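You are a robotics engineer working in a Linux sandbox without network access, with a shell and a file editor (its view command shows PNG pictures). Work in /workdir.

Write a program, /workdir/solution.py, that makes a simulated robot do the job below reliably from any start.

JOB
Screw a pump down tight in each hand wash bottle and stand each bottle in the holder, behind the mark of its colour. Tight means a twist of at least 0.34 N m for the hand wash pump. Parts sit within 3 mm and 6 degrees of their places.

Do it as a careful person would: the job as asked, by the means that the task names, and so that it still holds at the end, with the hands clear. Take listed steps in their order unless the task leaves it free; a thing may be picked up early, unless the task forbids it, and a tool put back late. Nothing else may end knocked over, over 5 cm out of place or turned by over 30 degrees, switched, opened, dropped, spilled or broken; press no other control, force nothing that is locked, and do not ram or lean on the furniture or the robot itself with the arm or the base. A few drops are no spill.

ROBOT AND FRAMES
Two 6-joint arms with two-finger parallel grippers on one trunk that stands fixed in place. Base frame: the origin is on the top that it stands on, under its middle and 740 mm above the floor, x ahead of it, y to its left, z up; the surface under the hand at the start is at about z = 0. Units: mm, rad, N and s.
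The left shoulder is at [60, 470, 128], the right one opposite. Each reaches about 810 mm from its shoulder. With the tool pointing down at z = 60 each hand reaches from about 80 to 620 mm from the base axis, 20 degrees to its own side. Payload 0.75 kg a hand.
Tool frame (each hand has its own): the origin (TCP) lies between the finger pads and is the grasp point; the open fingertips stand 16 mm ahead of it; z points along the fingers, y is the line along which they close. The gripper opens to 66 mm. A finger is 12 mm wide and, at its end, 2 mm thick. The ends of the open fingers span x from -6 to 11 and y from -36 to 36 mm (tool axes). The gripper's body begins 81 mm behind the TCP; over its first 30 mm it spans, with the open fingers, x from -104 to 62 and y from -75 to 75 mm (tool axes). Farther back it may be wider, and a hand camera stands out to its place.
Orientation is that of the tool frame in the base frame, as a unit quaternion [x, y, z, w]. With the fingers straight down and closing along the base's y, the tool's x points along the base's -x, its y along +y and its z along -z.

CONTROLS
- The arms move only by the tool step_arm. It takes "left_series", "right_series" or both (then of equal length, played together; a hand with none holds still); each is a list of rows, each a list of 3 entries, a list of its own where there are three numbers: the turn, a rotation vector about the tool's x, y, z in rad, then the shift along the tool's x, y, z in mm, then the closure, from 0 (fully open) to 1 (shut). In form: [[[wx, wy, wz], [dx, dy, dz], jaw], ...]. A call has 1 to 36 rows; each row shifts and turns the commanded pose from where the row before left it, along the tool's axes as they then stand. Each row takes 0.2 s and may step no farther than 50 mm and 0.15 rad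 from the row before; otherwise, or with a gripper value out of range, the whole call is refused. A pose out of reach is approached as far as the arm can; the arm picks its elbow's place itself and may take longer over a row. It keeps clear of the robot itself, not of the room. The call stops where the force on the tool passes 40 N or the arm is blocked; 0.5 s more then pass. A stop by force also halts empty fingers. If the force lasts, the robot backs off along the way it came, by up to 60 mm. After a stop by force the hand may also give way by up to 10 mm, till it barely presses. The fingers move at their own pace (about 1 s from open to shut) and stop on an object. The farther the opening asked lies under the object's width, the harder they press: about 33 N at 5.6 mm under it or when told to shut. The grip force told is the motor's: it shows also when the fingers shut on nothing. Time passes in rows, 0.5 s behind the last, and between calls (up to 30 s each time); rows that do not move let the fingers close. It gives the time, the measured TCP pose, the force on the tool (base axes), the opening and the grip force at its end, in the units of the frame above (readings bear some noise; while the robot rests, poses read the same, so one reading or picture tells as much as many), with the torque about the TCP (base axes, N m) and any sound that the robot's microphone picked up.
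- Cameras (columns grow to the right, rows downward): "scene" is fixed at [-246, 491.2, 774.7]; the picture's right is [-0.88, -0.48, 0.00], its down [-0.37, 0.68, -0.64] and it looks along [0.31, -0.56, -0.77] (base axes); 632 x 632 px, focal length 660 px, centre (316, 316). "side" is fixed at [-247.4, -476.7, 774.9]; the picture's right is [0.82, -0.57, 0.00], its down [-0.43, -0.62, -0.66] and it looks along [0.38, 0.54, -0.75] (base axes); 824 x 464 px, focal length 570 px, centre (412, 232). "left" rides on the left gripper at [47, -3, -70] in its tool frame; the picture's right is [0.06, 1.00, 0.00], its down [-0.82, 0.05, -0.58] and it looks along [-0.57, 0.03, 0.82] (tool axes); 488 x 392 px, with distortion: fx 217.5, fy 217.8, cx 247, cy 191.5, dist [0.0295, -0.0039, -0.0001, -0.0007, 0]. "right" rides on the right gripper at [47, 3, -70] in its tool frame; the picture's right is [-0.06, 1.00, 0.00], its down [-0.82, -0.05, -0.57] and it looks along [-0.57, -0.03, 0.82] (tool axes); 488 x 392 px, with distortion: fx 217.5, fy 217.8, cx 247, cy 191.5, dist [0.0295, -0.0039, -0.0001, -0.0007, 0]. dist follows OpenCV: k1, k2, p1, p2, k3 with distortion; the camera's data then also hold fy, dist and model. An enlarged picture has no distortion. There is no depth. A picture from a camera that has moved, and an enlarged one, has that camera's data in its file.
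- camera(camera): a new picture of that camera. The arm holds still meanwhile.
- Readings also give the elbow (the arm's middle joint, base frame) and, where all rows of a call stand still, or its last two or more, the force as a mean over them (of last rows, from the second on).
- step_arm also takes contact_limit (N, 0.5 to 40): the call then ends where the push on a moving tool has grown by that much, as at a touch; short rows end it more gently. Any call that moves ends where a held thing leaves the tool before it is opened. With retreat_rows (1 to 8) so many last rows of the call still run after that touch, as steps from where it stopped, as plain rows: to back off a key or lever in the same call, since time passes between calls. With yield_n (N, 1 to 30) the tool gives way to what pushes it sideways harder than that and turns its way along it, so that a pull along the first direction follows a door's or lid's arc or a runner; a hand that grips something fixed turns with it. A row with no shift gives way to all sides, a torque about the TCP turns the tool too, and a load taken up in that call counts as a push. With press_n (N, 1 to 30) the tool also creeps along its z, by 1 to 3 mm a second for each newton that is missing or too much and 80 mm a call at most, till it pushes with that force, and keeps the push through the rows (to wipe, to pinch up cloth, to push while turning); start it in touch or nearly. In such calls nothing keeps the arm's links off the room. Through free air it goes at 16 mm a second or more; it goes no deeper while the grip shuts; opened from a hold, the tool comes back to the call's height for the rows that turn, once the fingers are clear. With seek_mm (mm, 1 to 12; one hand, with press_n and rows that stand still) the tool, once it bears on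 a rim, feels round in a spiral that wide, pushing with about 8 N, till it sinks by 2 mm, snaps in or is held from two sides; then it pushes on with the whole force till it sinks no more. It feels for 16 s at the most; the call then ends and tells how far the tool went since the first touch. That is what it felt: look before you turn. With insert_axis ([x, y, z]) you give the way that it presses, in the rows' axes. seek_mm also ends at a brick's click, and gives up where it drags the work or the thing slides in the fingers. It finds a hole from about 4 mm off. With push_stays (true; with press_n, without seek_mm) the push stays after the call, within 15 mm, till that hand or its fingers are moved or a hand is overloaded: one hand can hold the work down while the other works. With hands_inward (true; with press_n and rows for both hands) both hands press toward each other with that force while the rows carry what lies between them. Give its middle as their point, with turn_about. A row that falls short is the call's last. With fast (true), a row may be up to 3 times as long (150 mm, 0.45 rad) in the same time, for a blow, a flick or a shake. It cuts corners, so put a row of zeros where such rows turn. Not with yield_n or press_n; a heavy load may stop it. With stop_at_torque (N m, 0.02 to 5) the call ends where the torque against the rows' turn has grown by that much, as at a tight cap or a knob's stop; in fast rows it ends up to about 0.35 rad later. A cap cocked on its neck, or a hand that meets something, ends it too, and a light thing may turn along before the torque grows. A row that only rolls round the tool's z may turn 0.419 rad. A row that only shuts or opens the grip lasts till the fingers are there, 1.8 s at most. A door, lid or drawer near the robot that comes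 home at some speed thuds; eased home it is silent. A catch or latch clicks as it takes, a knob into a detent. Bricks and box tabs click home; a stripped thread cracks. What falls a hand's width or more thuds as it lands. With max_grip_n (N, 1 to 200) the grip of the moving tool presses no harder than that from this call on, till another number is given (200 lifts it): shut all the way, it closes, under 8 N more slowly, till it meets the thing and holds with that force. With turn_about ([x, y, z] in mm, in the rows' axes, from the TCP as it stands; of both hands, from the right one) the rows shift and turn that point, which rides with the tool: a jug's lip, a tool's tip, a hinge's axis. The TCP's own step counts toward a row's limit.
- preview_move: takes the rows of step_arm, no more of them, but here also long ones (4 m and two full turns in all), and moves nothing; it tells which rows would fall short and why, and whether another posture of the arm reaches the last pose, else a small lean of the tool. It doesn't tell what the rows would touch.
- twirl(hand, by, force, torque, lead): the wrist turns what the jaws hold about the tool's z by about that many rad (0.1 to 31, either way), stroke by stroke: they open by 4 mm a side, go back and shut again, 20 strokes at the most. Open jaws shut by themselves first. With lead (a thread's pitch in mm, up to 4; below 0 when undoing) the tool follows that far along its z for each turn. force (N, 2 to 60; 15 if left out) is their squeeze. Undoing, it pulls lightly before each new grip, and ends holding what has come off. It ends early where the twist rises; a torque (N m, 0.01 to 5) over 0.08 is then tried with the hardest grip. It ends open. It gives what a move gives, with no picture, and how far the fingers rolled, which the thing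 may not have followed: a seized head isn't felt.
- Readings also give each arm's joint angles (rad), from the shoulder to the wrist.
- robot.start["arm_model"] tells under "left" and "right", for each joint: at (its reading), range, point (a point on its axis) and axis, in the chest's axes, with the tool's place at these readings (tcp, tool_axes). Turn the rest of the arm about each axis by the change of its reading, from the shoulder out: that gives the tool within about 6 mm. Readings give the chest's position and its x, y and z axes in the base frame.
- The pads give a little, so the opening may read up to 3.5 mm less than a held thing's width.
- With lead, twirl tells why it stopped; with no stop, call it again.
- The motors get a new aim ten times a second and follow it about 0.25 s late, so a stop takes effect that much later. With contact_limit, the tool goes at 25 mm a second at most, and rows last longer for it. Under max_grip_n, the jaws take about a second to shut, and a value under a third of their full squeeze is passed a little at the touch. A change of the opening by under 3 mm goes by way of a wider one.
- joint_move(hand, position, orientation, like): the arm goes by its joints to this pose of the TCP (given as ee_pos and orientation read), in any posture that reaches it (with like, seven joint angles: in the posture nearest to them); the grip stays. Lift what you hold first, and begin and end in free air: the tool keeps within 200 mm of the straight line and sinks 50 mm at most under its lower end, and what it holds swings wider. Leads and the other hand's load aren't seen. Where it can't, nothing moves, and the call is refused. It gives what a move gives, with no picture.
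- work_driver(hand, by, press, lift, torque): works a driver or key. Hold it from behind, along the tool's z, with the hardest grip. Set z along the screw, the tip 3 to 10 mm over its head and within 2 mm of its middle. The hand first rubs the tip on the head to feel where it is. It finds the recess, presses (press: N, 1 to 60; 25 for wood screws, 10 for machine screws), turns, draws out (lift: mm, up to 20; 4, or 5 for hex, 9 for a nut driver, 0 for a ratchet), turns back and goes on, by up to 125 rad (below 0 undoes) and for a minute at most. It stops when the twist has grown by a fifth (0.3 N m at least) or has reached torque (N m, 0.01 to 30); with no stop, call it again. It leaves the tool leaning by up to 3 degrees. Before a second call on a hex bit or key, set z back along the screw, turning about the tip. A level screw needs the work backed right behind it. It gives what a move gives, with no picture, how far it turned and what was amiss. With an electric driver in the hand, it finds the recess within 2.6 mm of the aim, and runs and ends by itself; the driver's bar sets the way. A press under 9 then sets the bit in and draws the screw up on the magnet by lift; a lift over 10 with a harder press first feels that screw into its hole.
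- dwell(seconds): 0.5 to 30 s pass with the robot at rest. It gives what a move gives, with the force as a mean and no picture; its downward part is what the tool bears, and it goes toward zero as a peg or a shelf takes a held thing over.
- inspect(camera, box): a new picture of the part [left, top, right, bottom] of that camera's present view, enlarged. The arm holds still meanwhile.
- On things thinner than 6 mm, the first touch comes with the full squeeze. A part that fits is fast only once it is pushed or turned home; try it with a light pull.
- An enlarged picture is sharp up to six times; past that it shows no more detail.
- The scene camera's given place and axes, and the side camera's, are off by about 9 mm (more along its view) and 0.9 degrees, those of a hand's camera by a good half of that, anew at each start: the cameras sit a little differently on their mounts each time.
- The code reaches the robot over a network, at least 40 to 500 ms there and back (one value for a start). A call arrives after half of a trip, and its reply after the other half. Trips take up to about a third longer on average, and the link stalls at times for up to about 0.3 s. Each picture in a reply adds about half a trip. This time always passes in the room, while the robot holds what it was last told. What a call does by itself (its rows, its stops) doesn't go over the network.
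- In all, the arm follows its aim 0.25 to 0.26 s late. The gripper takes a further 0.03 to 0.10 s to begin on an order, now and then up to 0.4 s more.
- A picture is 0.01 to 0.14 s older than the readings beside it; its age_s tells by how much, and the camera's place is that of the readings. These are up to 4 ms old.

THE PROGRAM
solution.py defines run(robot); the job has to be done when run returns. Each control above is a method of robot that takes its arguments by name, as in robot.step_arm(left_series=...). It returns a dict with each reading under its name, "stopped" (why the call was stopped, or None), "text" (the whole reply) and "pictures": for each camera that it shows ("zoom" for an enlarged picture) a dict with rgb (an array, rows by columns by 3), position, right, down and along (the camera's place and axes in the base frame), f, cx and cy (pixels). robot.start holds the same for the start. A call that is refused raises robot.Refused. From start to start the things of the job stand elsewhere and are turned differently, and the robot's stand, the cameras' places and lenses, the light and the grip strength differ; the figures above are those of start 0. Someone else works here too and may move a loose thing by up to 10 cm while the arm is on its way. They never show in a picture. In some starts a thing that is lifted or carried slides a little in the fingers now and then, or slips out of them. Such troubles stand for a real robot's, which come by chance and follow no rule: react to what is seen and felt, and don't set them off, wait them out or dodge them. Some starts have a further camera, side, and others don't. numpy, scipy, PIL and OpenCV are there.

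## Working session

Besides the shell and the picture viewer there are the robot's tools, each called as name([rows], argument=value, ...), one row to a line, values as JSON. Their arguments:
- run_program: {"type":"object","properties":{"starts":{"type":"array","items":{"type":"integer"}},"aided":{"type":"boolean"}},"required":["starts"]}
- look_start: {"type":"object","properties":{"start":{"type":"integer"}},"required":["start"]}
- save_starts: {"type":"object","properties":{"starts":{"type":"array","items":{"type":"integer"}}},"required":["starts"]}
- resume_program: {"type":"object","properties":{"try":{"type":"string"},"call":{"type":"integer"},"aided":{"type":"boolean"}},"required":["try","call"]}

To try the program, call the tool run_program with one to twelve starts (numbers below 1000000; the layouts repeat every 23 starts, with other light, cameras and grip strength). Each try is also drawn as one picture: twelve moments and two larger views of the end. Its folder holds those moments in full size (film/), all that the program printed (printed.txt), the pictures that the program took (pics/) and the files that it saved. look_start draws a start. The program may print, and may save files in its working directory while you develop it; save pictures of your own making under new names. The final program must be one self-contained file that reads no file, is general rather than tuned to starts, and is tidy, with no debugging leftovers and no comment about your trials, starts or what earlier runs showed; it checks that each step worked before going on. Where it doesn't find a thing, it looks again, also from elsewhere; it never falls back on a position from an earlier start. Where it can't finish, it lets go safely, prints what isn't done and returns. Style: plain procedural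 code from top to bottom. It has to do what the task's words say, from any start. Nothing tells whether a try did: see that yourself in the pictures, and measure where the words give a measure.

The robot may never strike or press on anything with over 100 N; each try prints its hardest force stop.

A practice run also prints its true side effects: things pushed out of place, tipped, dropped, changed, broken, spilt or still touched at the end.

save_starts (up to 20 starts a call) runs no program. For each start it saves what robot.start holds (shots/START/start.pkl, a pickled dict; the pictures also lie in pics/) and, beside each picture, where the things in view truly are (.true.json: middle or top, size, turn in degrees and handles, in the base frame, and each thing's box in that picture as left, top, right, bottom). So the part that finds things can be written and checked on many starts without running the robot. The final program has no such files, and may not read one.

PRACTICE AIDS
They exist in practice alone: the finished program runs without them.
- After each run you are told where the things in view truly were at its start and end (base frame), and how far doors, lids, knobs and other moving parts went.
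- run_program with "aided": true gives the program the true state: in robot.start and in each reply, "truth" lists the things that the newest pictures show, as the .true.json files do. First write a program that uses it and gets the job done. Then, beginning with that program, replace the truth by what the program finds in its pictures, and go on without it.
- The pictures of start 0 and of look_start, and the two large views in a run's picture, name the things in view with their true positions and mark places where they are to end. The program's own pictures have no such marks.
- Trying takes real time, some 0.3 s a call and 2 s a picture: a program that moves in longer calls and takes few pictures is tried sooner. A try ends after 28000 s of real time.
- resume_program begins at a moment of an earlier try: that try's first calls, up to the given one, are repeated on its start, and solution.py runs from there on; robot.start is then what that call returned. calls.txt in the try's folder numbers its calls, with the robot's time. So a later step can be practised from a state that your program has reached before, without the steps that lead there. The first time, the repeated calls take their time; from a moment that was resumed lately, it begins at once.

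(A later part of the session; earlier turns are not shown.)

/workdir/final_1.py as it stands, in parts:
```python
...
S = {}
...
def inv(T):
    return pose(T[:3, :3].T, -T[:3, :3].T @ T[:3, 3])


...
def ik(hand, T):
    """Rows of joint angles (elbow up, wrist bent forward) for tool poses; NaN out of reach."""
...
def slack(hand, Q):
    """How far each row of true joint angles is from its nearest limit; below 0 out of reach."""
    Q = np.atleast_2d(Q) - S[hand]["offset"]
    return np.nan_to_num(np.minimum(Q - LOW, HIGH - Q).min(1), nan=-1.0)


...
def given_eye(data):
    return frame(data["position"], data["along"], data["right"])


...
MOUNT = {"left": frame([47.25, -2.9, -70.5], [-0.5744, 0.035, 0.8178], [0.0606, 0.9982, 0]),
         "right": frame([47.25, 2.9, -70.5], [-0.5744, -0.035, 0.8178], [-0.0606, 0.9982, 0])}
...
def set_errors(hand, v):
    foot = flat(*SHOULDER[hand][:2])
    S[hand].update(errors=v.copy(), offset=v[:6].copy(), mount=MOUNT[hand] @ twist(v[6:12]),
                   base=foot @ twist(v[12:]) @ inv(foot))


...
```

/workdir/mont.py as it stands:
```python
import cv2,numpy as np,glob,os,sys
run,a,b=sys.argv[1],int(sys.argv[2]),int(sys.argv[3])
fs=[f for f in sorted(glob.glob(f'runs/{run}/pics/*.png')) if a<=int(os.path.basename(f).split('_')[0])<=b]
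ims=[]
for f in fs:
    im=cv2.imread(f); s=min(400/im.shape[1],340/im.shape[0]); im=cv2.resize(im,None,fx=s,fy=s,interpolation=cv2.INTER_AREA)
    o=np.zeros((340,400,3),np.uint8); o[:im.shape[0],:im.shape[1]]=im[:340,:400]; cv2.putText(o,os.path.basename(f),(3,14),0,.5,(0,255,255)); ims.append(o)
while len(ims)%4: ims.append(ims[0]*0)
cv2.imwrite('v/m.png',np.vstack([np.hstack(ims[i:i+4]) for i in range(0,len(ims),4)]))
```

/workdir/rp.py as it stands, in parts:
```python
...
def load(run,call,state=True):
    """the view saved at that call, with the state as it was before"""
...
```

View /workdir/v/m.png

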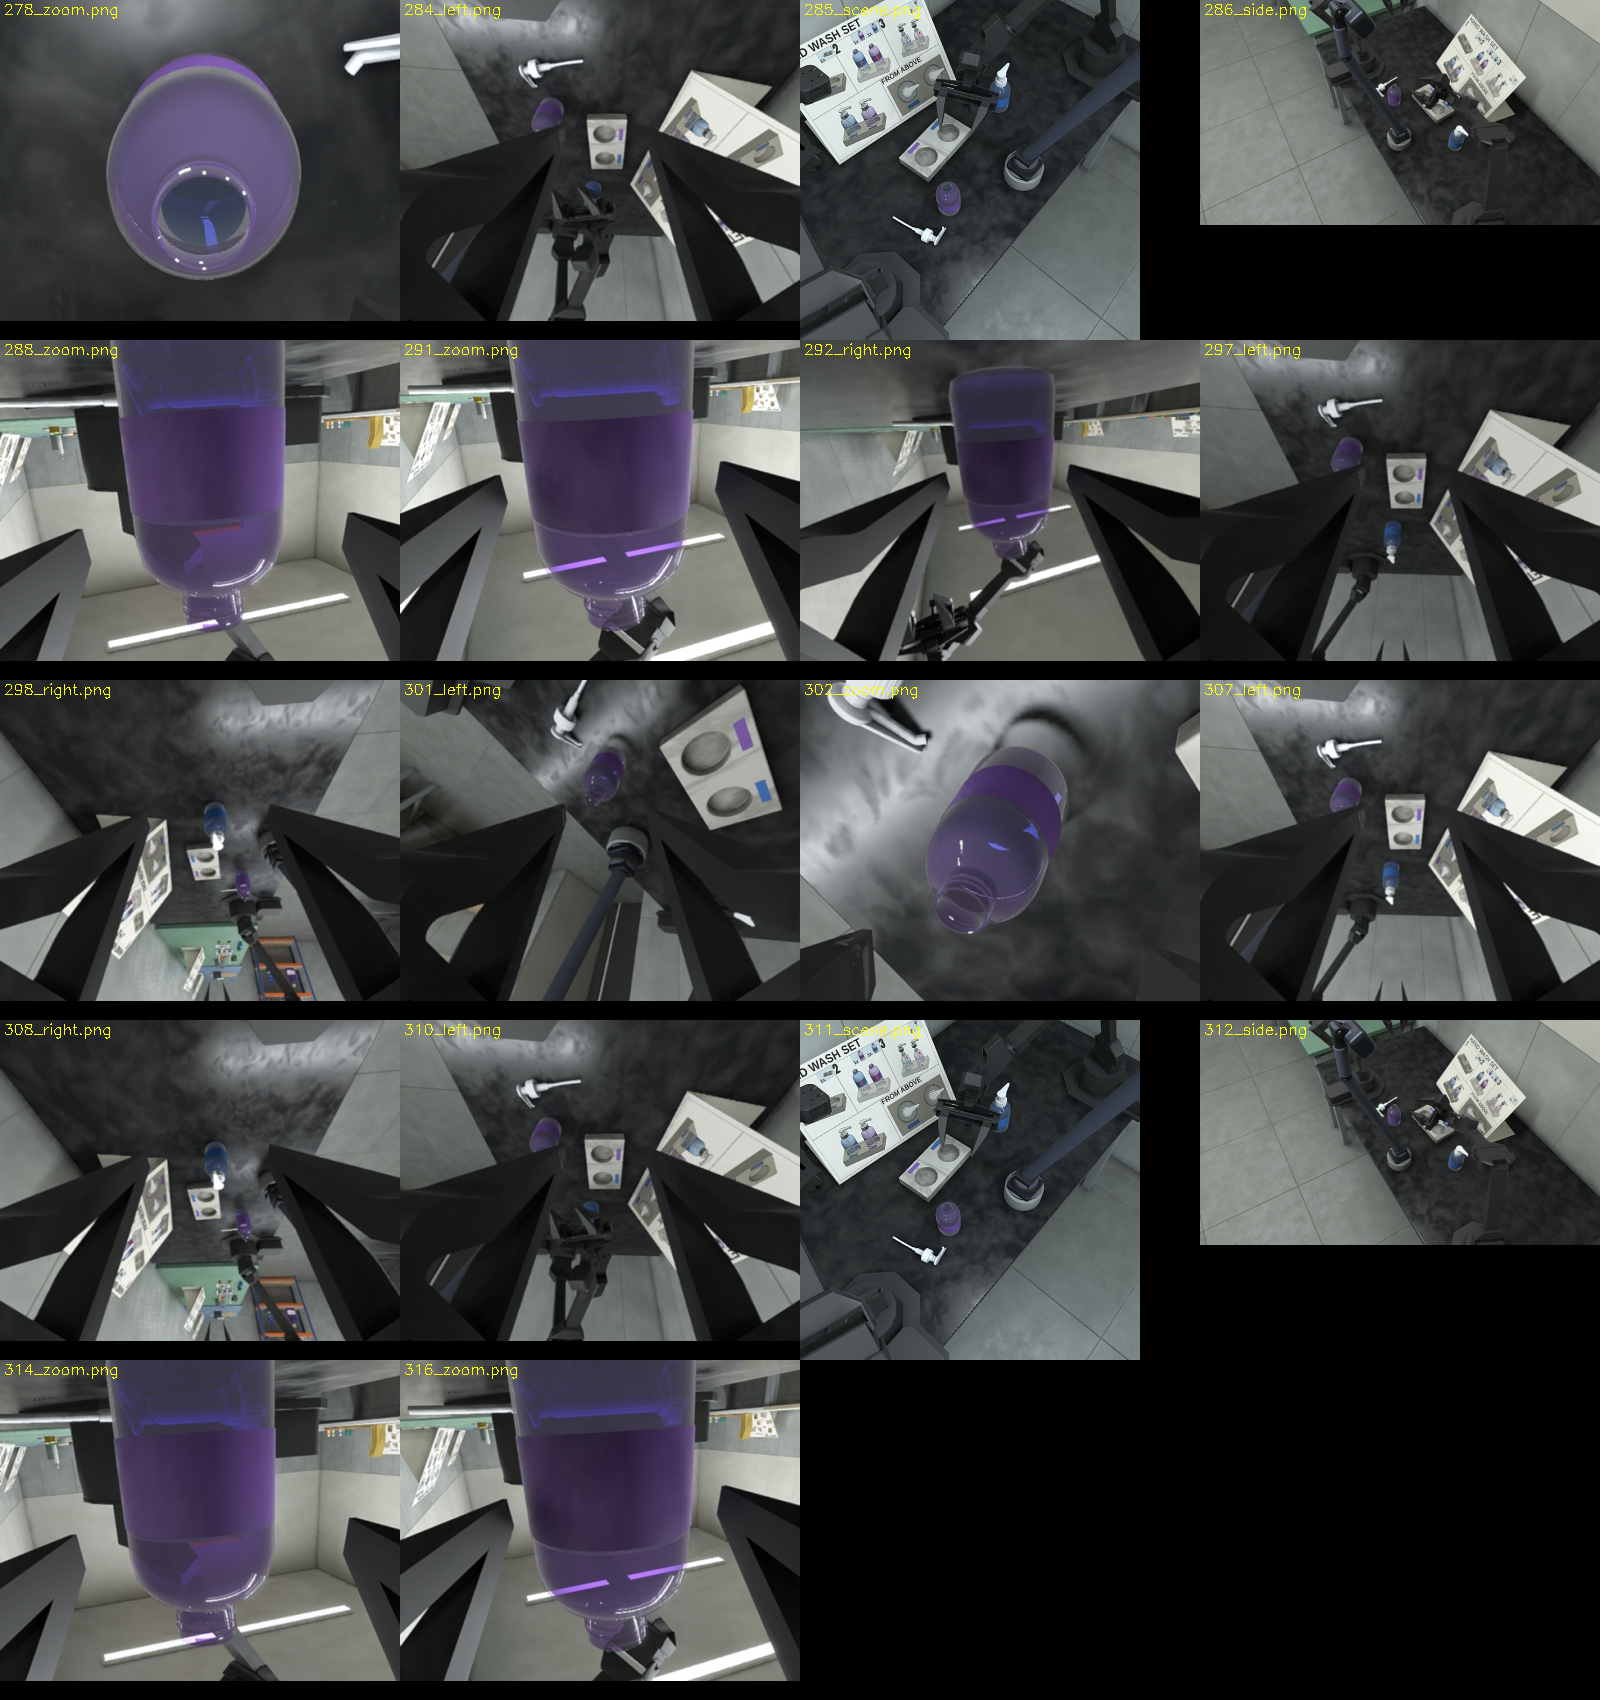

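run_program(starts=[4609,4610,4611,4612,4613,4614,4615,4616,4617,4618,4619,777777])

```text
start 4609: the program ran to its end; ended at 775 s after 472 calls; force stops 0; side effects: none; picture: runs/039_start4609/film.png
truly, at the start (base frame, mm): bottle holder middle [148.0, -38.0, 14.0], turned -65.0 degrees; hand wash bottle middle [-4.0, -211.0, 56.0], turned -95.0 degrees; hand wash bottle middle [67.0, 181.0, 56.0], turned 9.0 degrees; hand wash pump middle [196.0, 269.0, 11.0], turned -132.0 degrees; hand wash pump middle [240.0, -240.0, 11.0], turned -93.0 degrees; hand wash leaflet middle [399.0, 64.0, 133.0], turned -95.0 degrees
truly, at the end (base frame, mm): bottle holder middle [148.0, -38.0, 14.0], turned -65.0 degrees; hand wash bottle middle [135.0, 9.0, 64.0], turned -100.0 degrees; hand wash bottle middle [172.0, -79.0, 64.0], turned 72.0 degrees; hand wash pump middle [178.0, -91.0, 80.0], turned -66.0 degrees; hand wash pump middle [141.0, -4.0, 80.0], turned -66.0 degrees; hand wash leaflet middle [399.0, 64.0, 133.0], turned -95.0 degrees
Both pumps are tight and both bottles stand in the holder.

start 4610: the program ran to its end; ended at 837 s after 489 calls; force stops 0; side effects: none; picture: runs/039_start4610/film.png
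truly, at the start (base frame, mm): bottle holder middle [185.0, 23.0, 14.0], turned -82.0 degrees; hand wash bottle middle [170.0, -152.0, 56.0], turned 174.0 degrees; hand wash bottle middle [15.0, 145.0, 56.0], turned -94.0 degrees; hand wash pump middle [130.0, 207.0, 11.0], turned -89.0 degrees; hand wash pump middle [144.0, -302.0, 11.0], turned -48.0 degrees; hand wash leaflet middle [381.0, 108.0, 133.0], turned -87.0 degrees
truly, at the end (base frame, mm): bottle holder middle [185.0, 24.0, 14.0], turned -82.0 degrees; hand wash bottle middle [185.0, 70.0, 64.0], turned 68.0 degrees; hand wash bottle middle [197.0, -20.0, 64.0], turned -52.0 degrees; hand wash pump middle [199.0, -34.0, 80.0], turned -82.0 degrees; hand wash pump middle [188.0, 57.0, 80.0], turned -80.0 degrees; hand wash leaflet middle [381.0, 108.0, 133.0], turned -87.0 degrees
Both pumps are tight and both bottles stand in the holder.

start 4611: the program ran to its end; ended at 888 s after 540 calls; force stops 0; side effects: none; picture: runs/039_start4611/film.png
truly, at the start (base frame, mm): bottle holder middle [205.0, -86.0, 14.0], turned 105.0 degrees; hand wash bottle middle [51.0, -137.0, 56.0], turned -60.0 degrees; hand wash bottle middle [150.0, 107.0, 56.0], turned -88.0 degrees; hand wash pump middle [206.0, 265.0, 11.0], turned -107.0 degrees; hand wash pump middle [123.0, -323.0, 11.0], turned -79.0 degrees; hand wash leaflet middle [439.0, -17.0, 133.0], turned -93.0 degrees
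truly, at the end (base frame, mm): bottle holder middle [205.0, -86.0, 14.0], turned 105.0 degrees; hand wash bottle middle [210.0, -135.0, 64.0], turned 111.0 degrees; hand wash bottle middle [186.0, -44.0, 64.0], turned 144.0 degrees; hand wash pump middle [183.0, -31.0, 80.0], turned 104.0 degrees; hand wash pump middle [206.0, -122.0, 80.0], turned 105.0 degrees
Both pumps are tight and both bottles stand in the holder.

start 4612: the program ran to its end; ended at 794 s after 410 calls; force stops 0; side effects: none; picture: runs/039_start4612/film.png
truly, at the start (base frame, mm): bottle holder middle [223.0, 82.0, 14.0], turned -107.0 degrees; hand wash bottle middle [71.0, -144.0, 56.0], turned 68.0 degrees; hand wash bottle middle [17.0, 196.0, 56.0], turned -54.0 degrees; hand wash pump middle [203.0, 307.0, 11.0], turned -113.0 degrees; hand wash pump middle [109.0, -269.0, 11.0], turned -79.0 degrees; hand wash leaflet middle [450.0, 130.0, 133.0], turned -93.0 degrees
truly, at the end (base frame, mm): bottle holder middle [224.0, 82.0, 14.0], turned -107.0 degrees; hand wash bottle middle [241.0, 126.0, 64.0], turned 40.0 degrees; hand wash bottle middle [214.0, 34.0, 64.0], turned -34.0 degrees; hand wash pump middle [210.0, 21.0, 80.0], turned -107.0 degrees; hand wash pump middle [237.0, 113.0, 80.0], turned -107.0 degrees; hand wash leaflet middle [450.0, 130.0, 133.0], turned -93.0 degrees
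Both pumps are tight and both bottles stand in the holder.

start 4613: the program ran to its end; ended at 844 s after 515 calls; force stops 0; side effects: none; picture: runs/039_start4613/film.png
truly, at the start (base frame, mm): bottle holder middle [201.0, 65.0, 14.0], turned -79.0 degrees; hand wash bottle middle [68.0, -103.0, 56.0], turned -157.0 degrees; hand wash bottle middle [156.0, 265.0, 56.0], turned -109.0 degrees; hand wash pump middle [277.0, 407.0, 11.0], turned -95.0 degrees; hand wash pump middle [131.0, -209.0, 11.0], turned -104.0 degrees; hand wash leaflet middle [464.0, 132.0, 133.0], turned -91.0 degrees
truly, at the end (base frame, mm): bottle holder middle [201.0, 65.0, 14.0], turned -79.0 degrees; hand wash bottle middle [200.0, 114.0, 64.0], turned 101.0 degrees; hand wash bottle middle [218.0, 22.0, 64.0], turned -67.0 degrees; hand wash pump middle [220.0, 8.0, 80.0], turned -79.0 degrees; hand wash pump middle [202.0, 100.0, 80.0], turned -80.0 degrees; hand wash leaflet middle [464.0, 132.0, 133.0], turned -91.0 degrees
Trouble: the left arm was stopped on its way: stopped in row 11 (left hand): the held thing left the tool; the commanded pose is now the measured one
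Both pumps are tight and both bottles stand in the holder.

start 4614: the program ran to its end; ended at 775 s after 469 calls; force stops 0; side effects: none; picture: runs/039_start4614/film.png
truly, at the start (base frame, mm): bottle holder middle [227.0, 40.0, 14.0], turned -92.0 degrees; hand wash bottle middle [112.0, -96.0, 56.0], turned 3.0 degrees; hand wash bottle middle [58.0, 102.0, 56.0], turned 126.0 degrees; hand wash pump middle [213.0, 306.0, 11.0], turned -130.0 degrees; hand wash pump middle [100.0, -186.0, 11.0], turned -90.0 degrees; hand wash leaflet middle [420.0, -36.0, 133.0], turned -93.0 degrees
truly, at the end (base frame, mm): bottle holder middle [227.0, 40.0, 14.0], turned -92.0 degrees; hand wash bottle middle [235.0, 87.0, 64.0], turned -111.0 degrees; hand wash bottle middle [232.0, -5.0, 64.0], turned 164.0 degrees; hand wash pump middle [232.0, -19.0, 80.0], turned -91.0 degrees; hand wash pump middle [235.0, 73.0, 80.0], turned -91.0 degrees
Both pumps are tight and both bottles stand in the holder.

start 4615: the program ran to its end; ended at 881 s after 462 calls; force stops 0; side effects: none; picture: runs/039_start4615/film.png
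truly, at the start (base frame, mm): bottle holder middle [193.0, 66.0, 14.0], turned -97.0 degrees; hand wash bottle middle [3.0, -124.0, 56.0], turned 160.0 degrees; hand wash bottle middle [20.0, 197.0, 56.0], turned 89.0 degrees; hand wash pump middle [84.0, 313.0, 11.0], turned -68.0 degrees; hand wash pump middle [164.0, -140.0, 11.0], turned -43.0 degrees; hand wash leaflet middle [430.0, 32.0, 133.0], turned -85.0 degrees
truly, at the end (base frame, mm): bottle holder middle [193.0, 66.0, 14.0], turned -97.0 degrees; hand wash bottle middle [206.0, 111.0, 64.0], turned 68.0 degrees; hand wash bottle middle [192.0, 20.0, 64.0], turned 120.0 degrees; hand wash pump middle [190.0, 6.0, 80.0], turned -98.0 degrees; hand wash pump middle [204.0, 98.0, 80.0], turned -98.0 degrees
Both pumps are tight and both bottles stand in the holder.

start 4616: the program ran to its end; ended at 822 s after 482 calls; force stops 0; side effects: none; picture: runs/039_start4616/film.png
truly, at the start (base frame, mm): bottle holder middle [238.0, 42.0, 14.0], turned -96.0 degrees; hand wash bottle middle [135.0, -112.0, 56.0], turned -87.0 degrees; hand wash bottle middle [68.0, 179.0, 56.0], turned 95.0 degrees; hand wash pump middle [162.0, 285.0, 11.0], turned -71.0 degrees; hand wash pump middle [284.0, -237.0, 11.0], turned -68.0 degrees; hand wash leaflet middle [435.0, 90.0, 133.0], turned -96.0 degrees
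truly, at the end (base frame, mm): bottle holder middle [238.0, 42.0, 14.0], turned -96.0 degrees; hand wash bottle middle [248.0, 87.0, 64.0], turned 166.0 degrees; hand wash bottle middle [241.0, -6.0, 64.0], turned 133.0 degrees; hand wash pump middle [239.0, -20.0, 80.0], turned -95.0 degrees; hand wash pump middle [247.0, 73.0, 80.0], turned -96.0 degrees; hand wash leaflet middle [435.0, 90.0, 133.0], turned -96.0 degrees
Both pumps are tight and both bottles stand in the holder.

start 4617: the program ran to its end; ended at 1015 s after 490 calls; force stops 0; side effects: none; picture: runs/039_start4617/film.png
truly, at the start (base frame, mm): bottle holder middle [213.0, 28.0, 14.0], turned -81.0 degrees; hand wash bottle middle [34.0, -206.0, 56.0], turned 93.0 degrees; hand wash bottle middle [92.0, 151.0, 56.0], turned -130.0 degrees; hand wash pump middle [227.0, 336.0, 11.0], turned -100.0 degrees; hand wash pump middle [306.0, -244.0, 11.0], turned -87.0 degrees; hand wash leaflet middle [473.0, 41.0, 133.0], turned -94.0 degrees
truly, at the end (base frame, mm): bottle holder middle [213.0, 28.0, 14.0], turned -81.0 degrees; hand wash bottle middle [213.0, 77.0, 64.0], turned 84.0 degrees; hand wash bottle middle [226.0, -16.0, 64.0], turned -91.0 degrees; hand wash pump middle [228.0, -30.0, 80.0], turned -81.0 degrees; hand wash pump middle [215.0, 63.0, 80.0], turned -81.0 degrees
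Trouble: the left arm was stopped near where it is sent
Both pumps are tight and both bottles stand in the holder.

start 4618: the program ran to its end; ended at 823 s after 419 calls; force stops 0; side effects: none; picture: runs/039_start4618/film.png
truly, at the start (base frame, mm): bottle holder middle [157.0, 11.0, 14.0], turned -89.0 degrees; hand wash bottle middle [100.0, -147.0, 56.0], turned -121.0 degrees; hand wash bottle middle [189.0, 186.0, 56.0], turned -78.0 degrees; hand wash pump middle [135.0, 322.0, 11.0], turned -137.0 degrees; hand wash pump middle [229.0, -203.0, 11.0], turned -67.0 degrees; hand wash leaflet middle [467.0, -28.0, 133.0], turned -90.0 degrees
truly, at the end (base frame, mm): bottle holder middle [157.0, 11.0, 14.0], turned -89.0 degrees; hand wash bottle middle [161.0, 57.0, 64.0], turned 136.0 degrees; hand wash bottle middle [168.0, 242.0, 56.0], turned -82.0 degrees; hand wash pump middle [157.0, 249.0, 72.0], turned 150.0 degrees; hand wash pump middle [161.0, 43.0, 80.0], turned -90.0 degrees; hand wash leaflet middle [467.0, -28.0, 133.0], turned -90.0 degrees
Trouble: the right arm finds no free way
While letting go: the right arm finds no free way
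Trouble: the right arm finds no free way
While letting go: the right arm finds no free way
Trouble: the right arm finds no free way
While letting go: the right arm finds no free way
Trouble: the right arm finds no free way
While letting go: the right arm finds no free way
Trouble: the right arm finds no free way
While letting go: the right arm finds no free way
Trouble: the right arm finds no free way
While letting go: the right arm finds no free way
Trouble: the right arm finds no free way
While letting go: the right arm finds no free way
Trouble: the right arm finds no free way
While letting go: the right arm finds no free way
Not done: the purple bottle is not in the holder.

start 4619: the program ran to its end; ended at 864 s after 514 calls; force stops 0; side effects: none; picture: runs/039_start4619/film.png
truly, at the start (base frame, mm): bottle holder middle [194.0, 17.0, 14.0], turned -97.0 degrees; hand wash bottle middle [145.0, -133.0, 56.0], turned -102.0 degrees; hand wash bottle middle [227.0, 174.0, 56.0], turned 27.0 degrees; hand wash pump middle [66.0, 302.0, 11.0], turned -88.0 degrees; hand wash pump middle [99.0, -295.0, 11.0], turned -59.0 degrees; hand wash leaflet middle [412.0, 41.0, 133.0], turned -92.0 degrees
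truly, at the end (base frame, mm): bottle holder middle [194.0, 17.0, 14.0], turned -97.0 degrees; hand wash bottle middle [206.0, 65.0, 64.0], turned 163.0 degrees; hand wash bottle middle [195.0, -33.0, 64.0], turned 171.0 degrees; hand wash pump middle [193.0, -47.0, 80.0], turned -97.0 degrees; hand wash pump middle [204.0, 51.0, 80.0], turned -97.0 degrees
Both pumps are tight and both bottles stand in the holder.

start 777777: the program ran to its end; ended at 785 s after 464 calls; force stops 0; side effects: none; picture: runs/039_start777777/film.png
truly, at the start (base frame, mm): bottle holder middle [148.0, -38.0, 14.0], turned -65.0 degrees; hand wash bottle middle [-4.0, -211.0, 56.0], turned -95.0 degrees; hand wash bottle middle [67.0, 181.0, 56.0], turned 9.0 degrees; hand wash pump middle [196.0, 269.0, 11.0], turned -132.0 degrees; hand wash pump middle [240.0, -240.0, 11.0], turned -93.0 degrees; hand wash leaflet middle [399.0, 64.0, 133.0], turned -95.0 degrees
truly, at the end (base frame, mm): bottle holder middle [148.0, -38.0, 14.0], turned -65.0 degrees; hand wash bottle middle [133.0, 6.0, 64.0], turned -96.0 degrees; hand wash bottle middle [172.0, -80.0, 64.0], turned 57.0 degrees; hand wash pump middle [178.0, -92.0, 80.0], turned -65.0 degrees; hand wash pump middle [139.0, -7.0, 80.0], turned -65.0 degrees; hand wash leaflet middle [399.0, 64.0, 133.0], turned -95.0 degrees
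Both pumps are tight and both bottles stand in the holder.
```

```bash
cd /workdir && cmp solution.py final_1.py && tail -30 runs/039_start4618/calls.txt | cut -c1-200; ls runs/039_start4618/pics | grep png | tail -12; ls runs/039_start4618/film
```

```text
390 772.1 s step_arm
391 776.0 s step_arm
392 776.4 s camera
393 777.1 s camera
394 777.8 s inspect
395 780.2 s step_arm
396 780.6 s inspect
397 783.5 s step_arm
398 784.7 s step_arm
399 786.0 s step_arm
400 787.4 s step_arm
401 788.4 s step_arm
402 791.6 s step_arm
403 792.0 s inspect
404 800.0 s step_arm
405 801.2 s step_arm
406 801.7 s inspect
407 802.7 s camera
408 803.1 s camera
409 803.7 s camera
410 804.3 s inspect
411 807.8 s step_arm
412 810.4 s step_arm
413 810.7 s inspect
414 813.5 s step_arm
415 815.5 s step_arm
416 816.8 s step_arm
417 817.8 s step_arm
418 822.0 s step_arm
419 822.3 s inspect
434_left.png
435_scene.png
436_zoom.png
438_zoom.png
445_zoom.png
448_zoom.png
449_right.png
450_left.png
451_scene.png
452_zoom.png
455_zoom.png
461_zoom.png
00_0s.png
01_50s.png
02_77s.png
03_121s.png
04_173s.png
05_236s.png
06_274s.png
07_393s.png
08_545s.png
09_685s.png
10_763s.png
11_823s.png
```

View /workdir/runs/039_start4618/film.png

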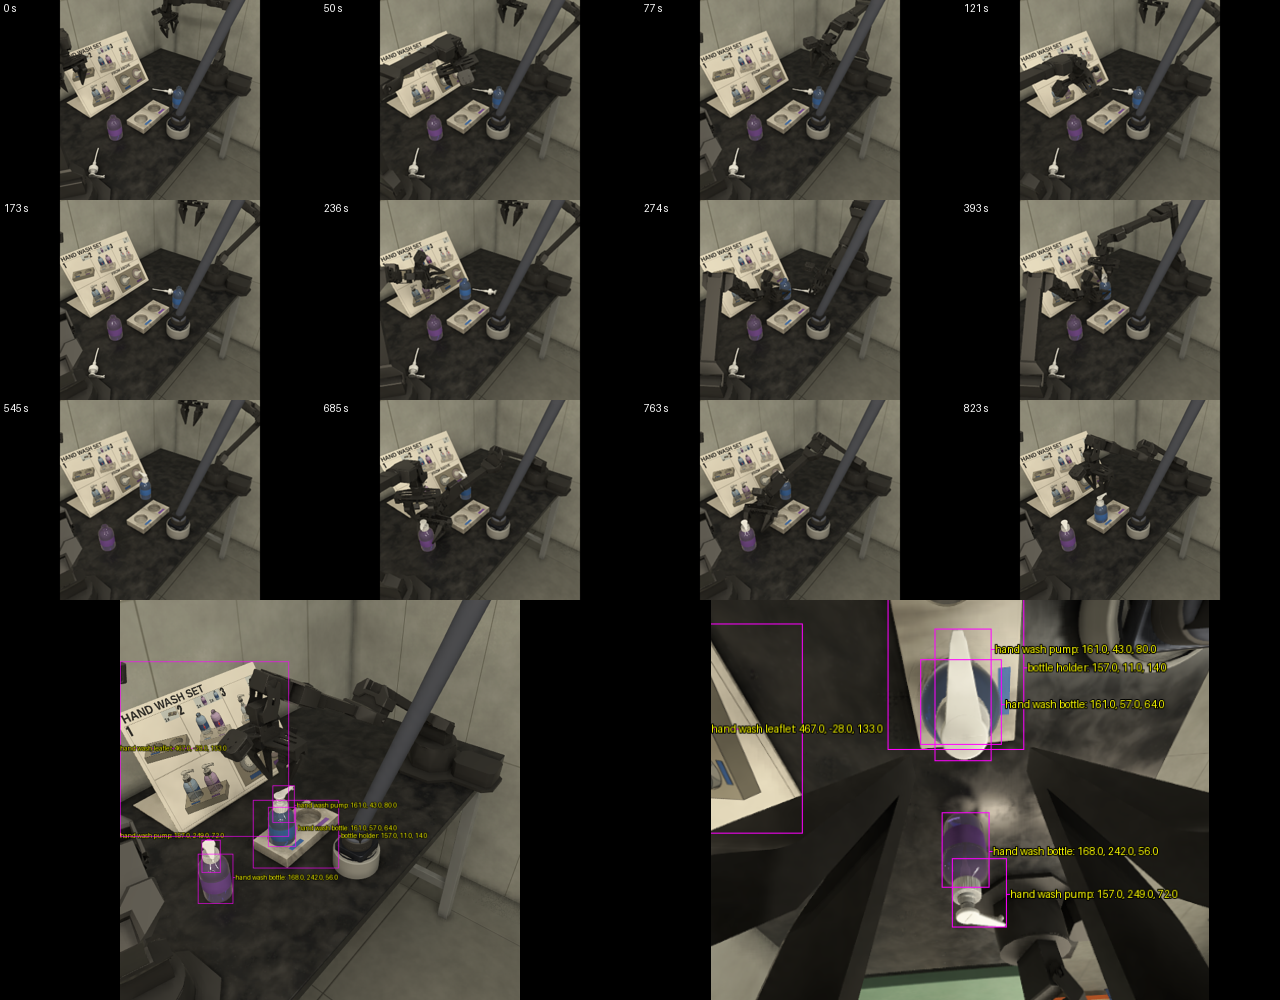

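```bash
cd /workdir && cat runs/039_start4618/pics/461_zoom.json; echo; cat > q.py <<'E'
import json,sys,numpy as np
import importlib.util
spec=importlib.util.spec_from_file_location('sol','final_1.py'); m=importlib.util.module_from_spec(spec); spec.loader.exec_module(m)
for h in m.HANDS:
    m.S[h]={}; m.set_errors(h,np.zeros(18))
run,hand=sys.argv[1:3]
for f in sys.argv[3:]:
    d=json.load(open(f'runs/{run}/pics/{f}.json'))
    T=m.given_eye(d)@m.inv(m.MOUNT[hand])
    q=m.ik(hand,T)
    print(f,T[:3,3].round(1),q.round(3),m.slack(hand,q).round(3))
E
python3 q.py 039_start4618 right 448_zoom 452_zoom 455_zoom 461_zoom; cat src/30_move.py | sed -n 60,130p
```

```text
{"position": [174.4, 5.1, 270.9], "right": [-0.9864, 0.0231, 0.1628], "down": [0.1109, 0.8244, 0.5551], "along": [-0.1214, 0.5655, -0.8157], "f": 489.7, "cx": 250.6, "cy": 421.9, "age_s": 0.046}
448_zoom [162.5  48.  162.5] [[ 1.322  0.665  0.795  0.142  1.694 -0.24 ]] [0.375]
452_zoom [162.3  47.9 161.9] [[ 1.323  0.666  0.797  0.142  1.694 -0.24 ]] [0.377]
455_zoom [161.   50.8 144.3] [[ 1.326  0.715  0.768  0.142  1.711 -0.231]] [0.348]
461_zoom [163.9  51.6 200.6] [[ 1.316  0.858  0.307  0.173  2.024 -0.221]] [-0.113]
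    T = chain(hand, Q)[0]
    length = np.maximum(np.linalg.norm(np.diff(T[:, :3, 3], axis=0), axis=1),
                        260 * np.abs(np.diff(Q, axis=0)).max(1))
    along = np.r_[0, np.cumsum(length + 1e-9)]
    n = int(np.ceil(along[-1] / speed)) + 3
    k = np.arange(n)
    s = np.cumsum(np.minimum(1, np.minimum((k + 1) / 2.5, ((n - k) / 4) ** 1.5)))
    return np.array([np.interp(s / s[-1] * along[-1], along, column) for column in Q.T]).T


def line(hand, A, B):
    """Joint angles along the straight line from one tool pose to another."""
    d = untwist(inv(A) @ B)
    n = int(max(np.linalg.norm(d[:3]) / 0.06, np.linalg.norm(d[3:]) / 10)) + 2
    return ik(hand, [A @ twist(d * t) for t in np.linspace(0, 1, n)])


def settle(hand, q, within=1.0):
    """Nudges an arm in free air till its TCP is that near to where the joint angles put it."""
    for _ in range(4):
        error = angles(hand) - q
        miss = np.linalg.norm(tool(hand)[:3, 3] - fk(hand, q)[:3, 3])
        if S.get('verbose'): log('  settle',hand,tool(hand)[:3,3]-fk(hand,q)[:3,3],error*1000,*ft(hand))
        if miss < within and np.abs(error).max() < 0.02:
            return
        if miss > 2.5 or np.abs(error).max() > 0.02:
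            S[hand]["command"] = S[hand]["command"] + 0.8 * error
        if follow(hand, [q, q]):
            raise Trouble(f"the {hand} arm was stopped near where it is sent")
    if np.linalg.norm(tool(hand)[:3, 3] - fk(hand, q)[:3, 3]) > 4 + 3 * within:
        if "robot's body" in S["now"]["text"]:
            S[hand]["barred"].append(q)
        raise Trouble(f"the {hand} arm does not get to where it is sent")


def slide(hand, T, speed=10, within=None, **options):
    """Moves the tool along a straight line. Returns why it stopped, or None."""
    Q = line(hand, tool(hand), T)
    if slack(hand, Q).min() < -0.04:
        raise Trouble(f"a pose is out of the {hand} arm's reach")
    stopped = follow(hand, paced(hand, Q, speed), **options)
    if within and not stopped:
        settle(hand, Q[-1], within)
    return stopped


def set_jaws(hand, opening, **options):
    """Opens or shuts the fingers, and returns the opening that they come to."""
    S[hand]["jaw"] = max(1 - opening / OPEN, 0.0)
    still = [[0, 0, 0], [0, 0, 0], S[hand]["jaw"]]
    step(hand, [still], **options)
    for _ in range(4):
        before = width(hand)
        step(hand, [still])
        if abs(width(hand) - before) < 0.4:
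            break
    return width(hand)
```

```bash
cd /workdir && cat build.sh ed.py; cat x_dev.py; cat rp.py; grep -n "def find_route" -A48 src/40_room.py
```

```text
#!/bin/bash
# build.sh [extra]: core.py = src/*.py; solution.py = core + extra, or core without its log lines
cd /workdir; cat src/*.py > core.py
if [ -n "$1" ]; then cat core.py "$@" > solution.py; else grep -v -E "^\s*(log\(|mark\(|if S.get\('verbose'\))" core.py | sed -e :a -e '/^\n*$/{$d;N;ba' -e '}' > solution.py; fi
python3 -m py_compile solution.py
def sub(f,a,b,n=1):
    f='/workdir/src/'+f if not f.startswith('/') else f
    s=open(f).read(); assert a in s,(f,a); assert n==0 or s.count(a)==1,('multi',f,a); open(f,'w').write(s.replace(a,b))

import pickle,sys,time,traceback
np.set_printoptions(precision=2,suppress=True,linewidth=200)
def log(*a):
    with open('log.txt','a') as f: print('%6.1f'%S['now'].get('time_s',0),'#%d'%CALLS[0],*[fmt(x) for x in a],file=f)
def fmt(x):
    if isinstance(x,(tuple,list)): return '('+' '.join(fmt(y) for y in x)+')'
    if isinstance(x,np.ndarray) and x.shape==(4,4): return str(untwist(x))
    if isinstance(x,float): return '%.2f'%x
    return str(x)
def save_state(name='state.pkl'):
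    pickle.dump({k:v for k,v in S.items() if k not in ('robot','failures')},open(name,'wb'))
def mark(text):
    if 'robot' in S: save_state('s%d.pkl'%CALLS[0])
    log('MARK',text,'cpu %.0f'%time.process_time(),{n:(T[:3,3].round(1).tolist()) for n,T in S['things'].items()})
CALLS=[0]
class Counting:
    def __init__(s,r): s.r=r; s.start=r.start; s.Refused=r.Refused
    def __getattr__(s,k):
        f=getattr(s.r,k)
        def g(**kw):
            r=f(**kw); CALLS[0]+=1
            if r.get('stopped'): log('   STOP',r['stopped'])
            known=('time_s','left_','right_','chest','left joints allow','right joints allow','stops so far')
            extra=[l for l in r.get('text','').split('\n') if l and not l.startswith(known)]
            if extra and k=='step_arm': log('   TEXT',str(extra)[:300])
            return r
        return g
def load_state(robot,path,calls=0):
    S.update(pickle.load(open(path,'rb'))); S['robot']=Counting(robot); S['failures']=(Trouble,robot.Refused); CALLS[0]=calls
    if 'left_ee_pos' in robot.start: S['now']=robot.start
def ft(hand):
    n=S['now']; return 'F',np.array(n.get(hand+'_mean force',n[hand+'_contact_force'])),'M',np.array(n[hand+'_torque']),'w',n[hand+'_grip_width'],n[hand+'_grip_force']
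def snap(*cams):
    for c in cams:
        if c in S['lens']: S['robot'].camera(camera=c)
_picture=picture
def picture(camera,points=None):
    v=_picture(camera,points)
    pickle.dump(dict({k:x for k,x in v.items() if k not in ('rgb','light','white','blue','purple')},state={k:S[k] for k in ('things','collar','tight','now','left','right')}),open('v%d.pkl'%CALLS[0],'wb'))
    return v
_let_go=let_go
def let_go():
    log('Trouble:',sys.exc_info()[1],'@','>'.join(f.name for f in traceback.extract_tb(sys.exc_info()[2])[1:])); mark('trouble'); _let_go(); mark('let go')
_run=run
def run(robot):
    _run(Counting(robot)); mark('end')
from dev import *
import glob,os,re
def plog(*a): print(*a)
core.log=plog; core.mark=lambda *a:None
def load(run,call,state=True):
    """the view saved at that call, with the state as it was before"""
    run=sorted(glob.glob('/workdir/runs/'+run+'*'))[0]
    calls=sorted(int(os.path.basename(f)[1:-4]) for f in glob.glob(run+'/v*.pkl'))
    pics=sorted([f for f in glob.glob(run+'/pics/*.png') if not os.path.basename(f).startswith('000')],key=lambda f:int(os.path.basename(f).split('_')[0]))
    v=pickle.load(open(f'{run}/v{call}.pkl','rb'))
    f=pics[calls.index(call)+len(pics)-len(calls)]
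    v['rgb']=cv2.imread(f)[...,::-1].copy()
    view=developed(v,v); view['file']=f
    if state:
        S.setdefault('floor',0); S.setdefault('random',np.random.default_rng(0)); S.update(v['state']); [S[h].setdefault('barred',[]) for h in HANDS]
    return view
def state(run,call):
    run=sorted(glob.glob('/workdir/runs/'+run+'*'))[0]
    S.update(pickle.load(open(f'{run}/s{call}.pkl','rb')))
147:def find_route(hand, ends, margin, skip, joints, tries):
148-    """Grows random trees of free legs from both ends till they meet. Returns the way, shortened, or None."""
149-    random, size = S["random"], ends.shape[1]
150-    opening = 32.0 if S[hand]["load"] else width(hand)
151-    at_ends = clearance(hand, joints(ends), skip, opening) - 2
152-
153-    def between(a, b):
154-        return np.linspace(a, b, int(np.abs(b - a).max() / 0.035) + 2)
155-
156-    def free(a, b):
157-        X = between(a, b)[::-1]
158-        Q, need = joints(X), np.minimum(margin, (at_ends + 50 * cdist(X, ends, "chebyshev")).min(1))
159-        return (slack(hand, Q).min() > -0.05 and np.abs(np.diff(Q, axis=0)).max() < 0.4 and
160-                all((clearance(hand, Q[k::4], skip, opening) >= need[k::4]).all() for k in range(min(4, len(Q)))))
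161-
162-    def nearest(tree, point):
163-        return min(tree, key=lambda way: np.abs((way[-1] - point) * [1, 1, 0.7, 0.5, 0.5, 0.3][:size]).sum())
164-
165-    def shortened(way):
166-        if len(way) < 2:
167-            return way
168-        return way[:1] + shortened(way[next(k for k in range(len(way))[::-1] if k == 1 or free(way[0], way[k])):])
169-
170-    trees, way = [[[end]] for end in ends], list(ends) if free(*ends) else None
171-    for k in range(0 if way else tries):
172-        aim = ends[0] + np.clip(random.uniform(-0.6, 1.6), 0, 1) * (ends[1] - ends[0])
173-        aim = aim + random.normal(0, random.uniform(0.15, 0.8), size)
174-        branch = nearest(trees[k % 2], aim)
175-        tip = branch[-1] + (aim - branch[-1]) * min(random.uniform(0.1, 0.6) / np.abs(aim - branch[-1]).max(), 1)
176-        if free(branch[-1], tip):
177-            trees[k % 2].append(branch + [tip])
178-            other = nearest(trees[1 - k % 2], tip)
179-            if free(tip, other[-1]):
180-                way = (branch + [tip] + other[::-1])[::-1 if k % 2 else 1]
181-                break
182-    if not way:
183-        return None
184-    for _ in range(4):
185-        way = shortened([point for a, b in zip(way, way[1:]) for point in np.linspace(a, b, 4)[:3]] + way[-1:])[::-1]
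186-    return [joints(between(a, b)) for a, b in zip(way, way[1:])]
187-
188-
189-def run_legs(hand, legs, speed):
190-    """Runs along the legs of a route, at speed mm a row."""
191-    stopped = follow(hand, np.vstack([paced(hand, leg, speed) for leg in legs] + [legs[-1][-1]]))
192-    if stopped:
193-        raise Trouble(f"the {hand} arm was stopped on its way: {stopped}")
194-    settle(hand, legs[-1][-1], 3.0)
195-
```

```bash
cd /workdir && for s in 4613 4617; do echo == $s; grep -n -v -E "^[0-9]+ [0-9.]+ s (step_arm|camera|inspect)$" runs/039_start$s/calls.txt | head; ls runs/039_start$s/film | tr '\n' ' '; done; python3 - <<'E'
import re
for s in (4613,4617):
    L=[l.split() for l in open(f'/workdir/runs/039_start{s}/calls.txt') if l[0].isdigit()]
    print(s,''.join({'step_arm':'.','camera':'C','inspect':'i'}[l[3]]+(f'[{l[0]}@{l[1]}]' if int(l[0])%40==0 else '') for l in L))
E
```

```text
== 4613
00_0s.png 01_48s.png 02_87s.png 03_146s.png 04_181s.png 05_235s.png 06_328s.png 07_430s.png 08_577s.png 09_678s.png 10_749s.png 11_844s.png == 4617
00_0s.png 01_35s.png 02_77s.png 03_146s.png 04_210s.png 05_282s.png 06_393s.png 07_523s.png 08_644s.png 09_796s.png 10_905s.png 11_1015s.png 4613 ....C.C.C.C.C.C...C.C.C.C..C..C.C.C..C.C[40@113.2]..C.C.C.....C.C..CCCCCCC...CCCi.i.......[80@182.8]i.i.....i..CC.i..i.....C.i..i........i..[120@247.3]ii..i.i...i.i.i......i..................[160@313.2].........i.....................i........[200@371.3]..........i.........CCC.i.i........i.i..[240@435.1]...i...CCCi.i........i.....CC.C.Ci.CC..C[280@493.8]CCi.i....i.i.....i......C..i.i........CC[320@548.1].i.....i......i..ii.....i.i......i......[360@614.7]i..........................i............[400@670.4].......i................i......CCCi..i..[440@735.2].....i.iCCCCi......i.....i....CCi.i.....[480@787.4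]...i...iCCi......i.....i.CC..CCC...
4617 ....C.C.C..C..C.C......C.C.C.C....C...C.[40@126.3]C..C.C.C...C..C..C....C..C.CCCCCCC.CCC.i[80@225.5]..i...........CCC.i..i.....i..ii...i.i..[120@302.7]....i.i.....i..................i........[160@381.7]............i.....................i.....[200@458.5]...i...........CCC.i.i......i.i.....i...[240@540.1]...CCCi..i........i.......CC.C..Ci.CC...[280@616.8]CC..i.i........CC..i.i......i..ii...i.i.[320@693.4].....i.i.i.......i......................[360@770.1]....i......................i............[400@845.0]....i.........CCCi.i.....i..iCCCi.....i.[440@918.3]....i....CCi.i.....i..iCCi......i.....i.[480@997.8].CC..CCC..
```

View /workdir/runs/039_start4617/film.png

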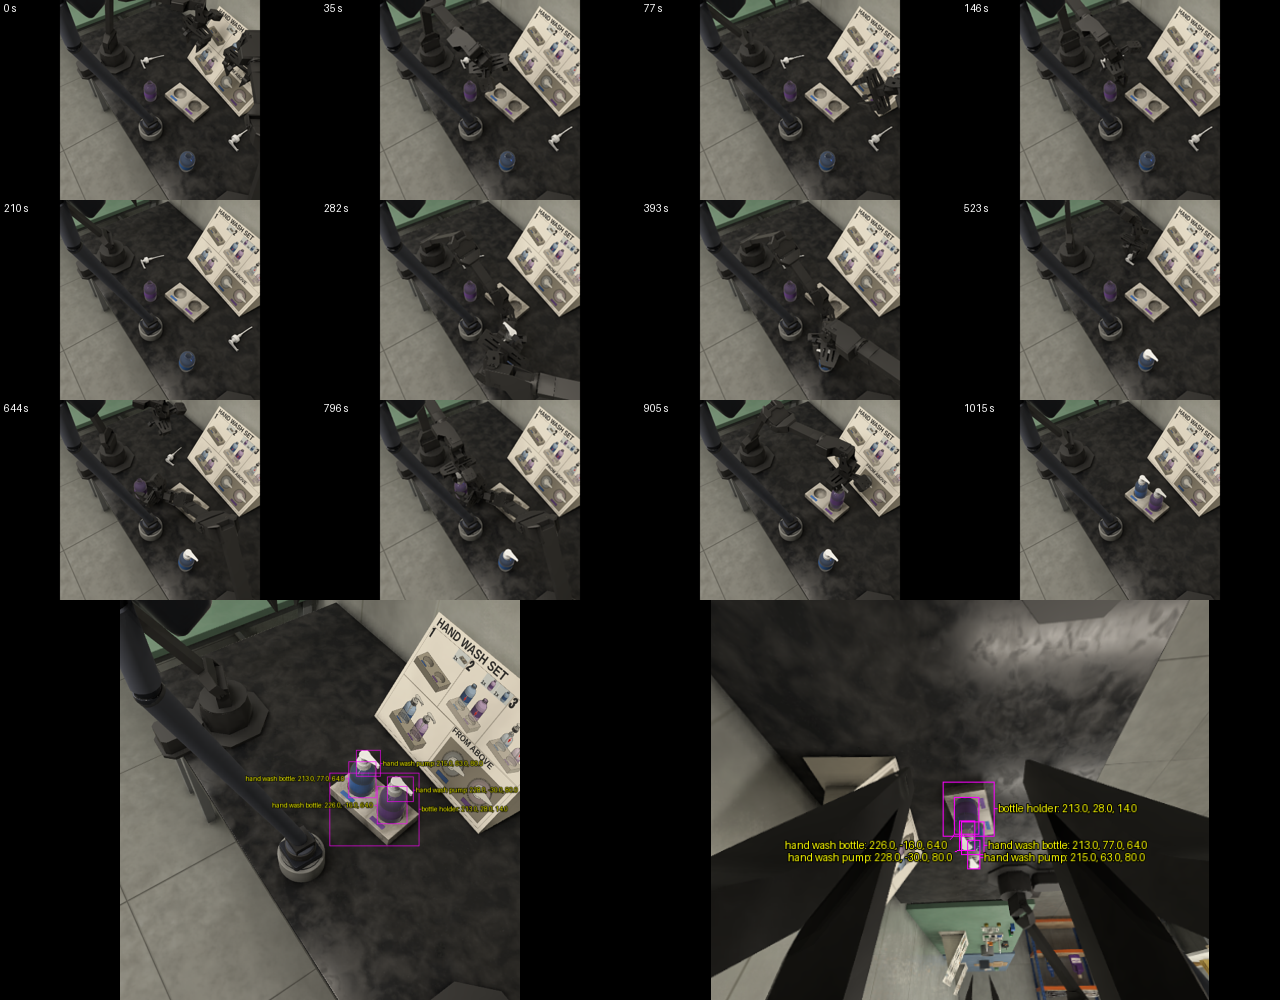

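View /workdir/runs/039_start4613/film.png

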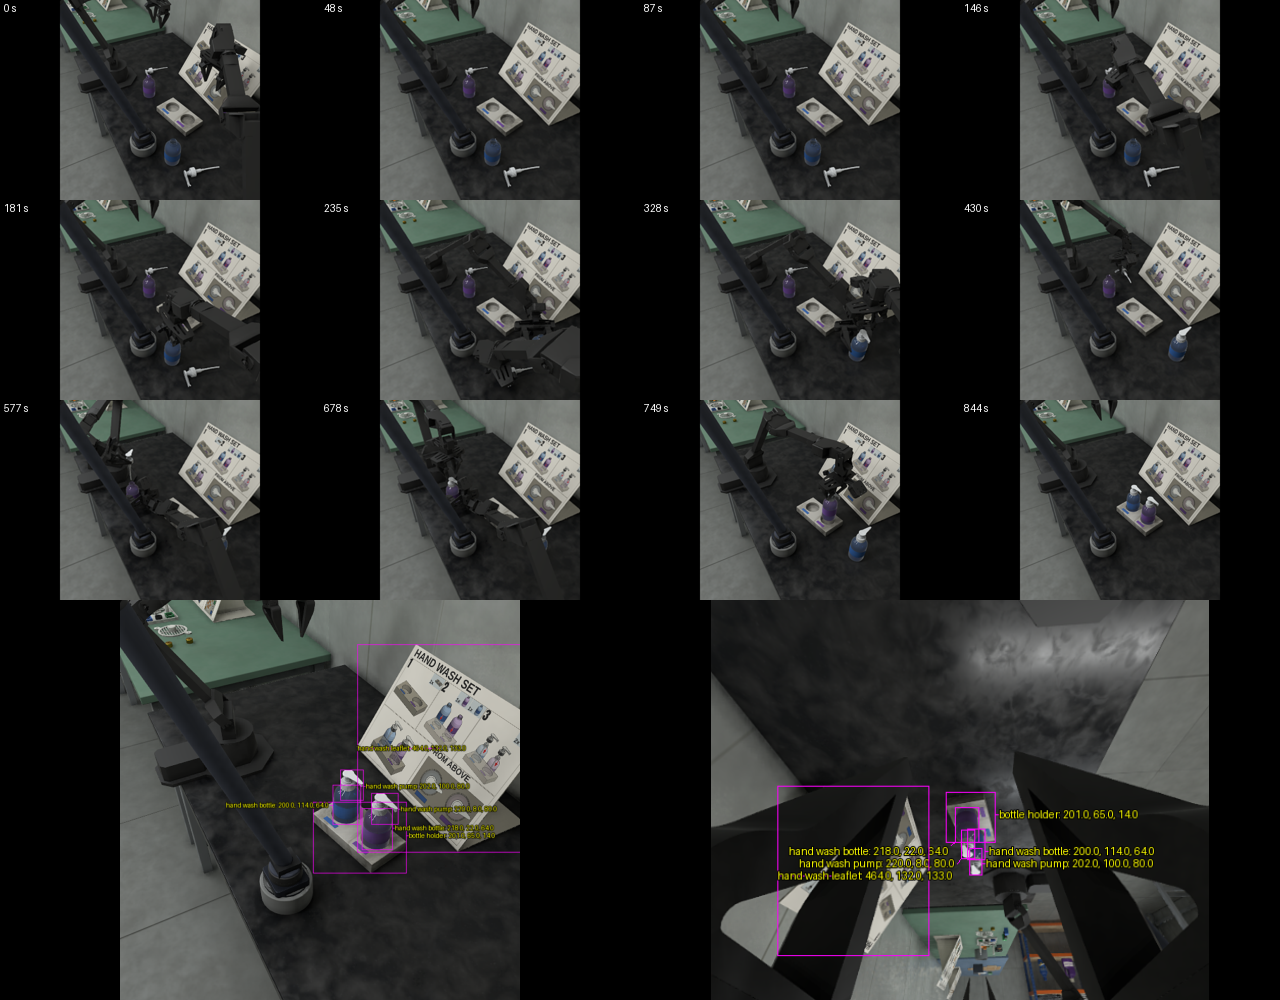

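```bash
cd /workdir && python3 mont.py 039_start4617 270 325 && cp v/m.png v/m1.png && python3 mont.py 039_start4613 280 322 && cp v/m.png v/m2.png
```

```text
(no output)
```

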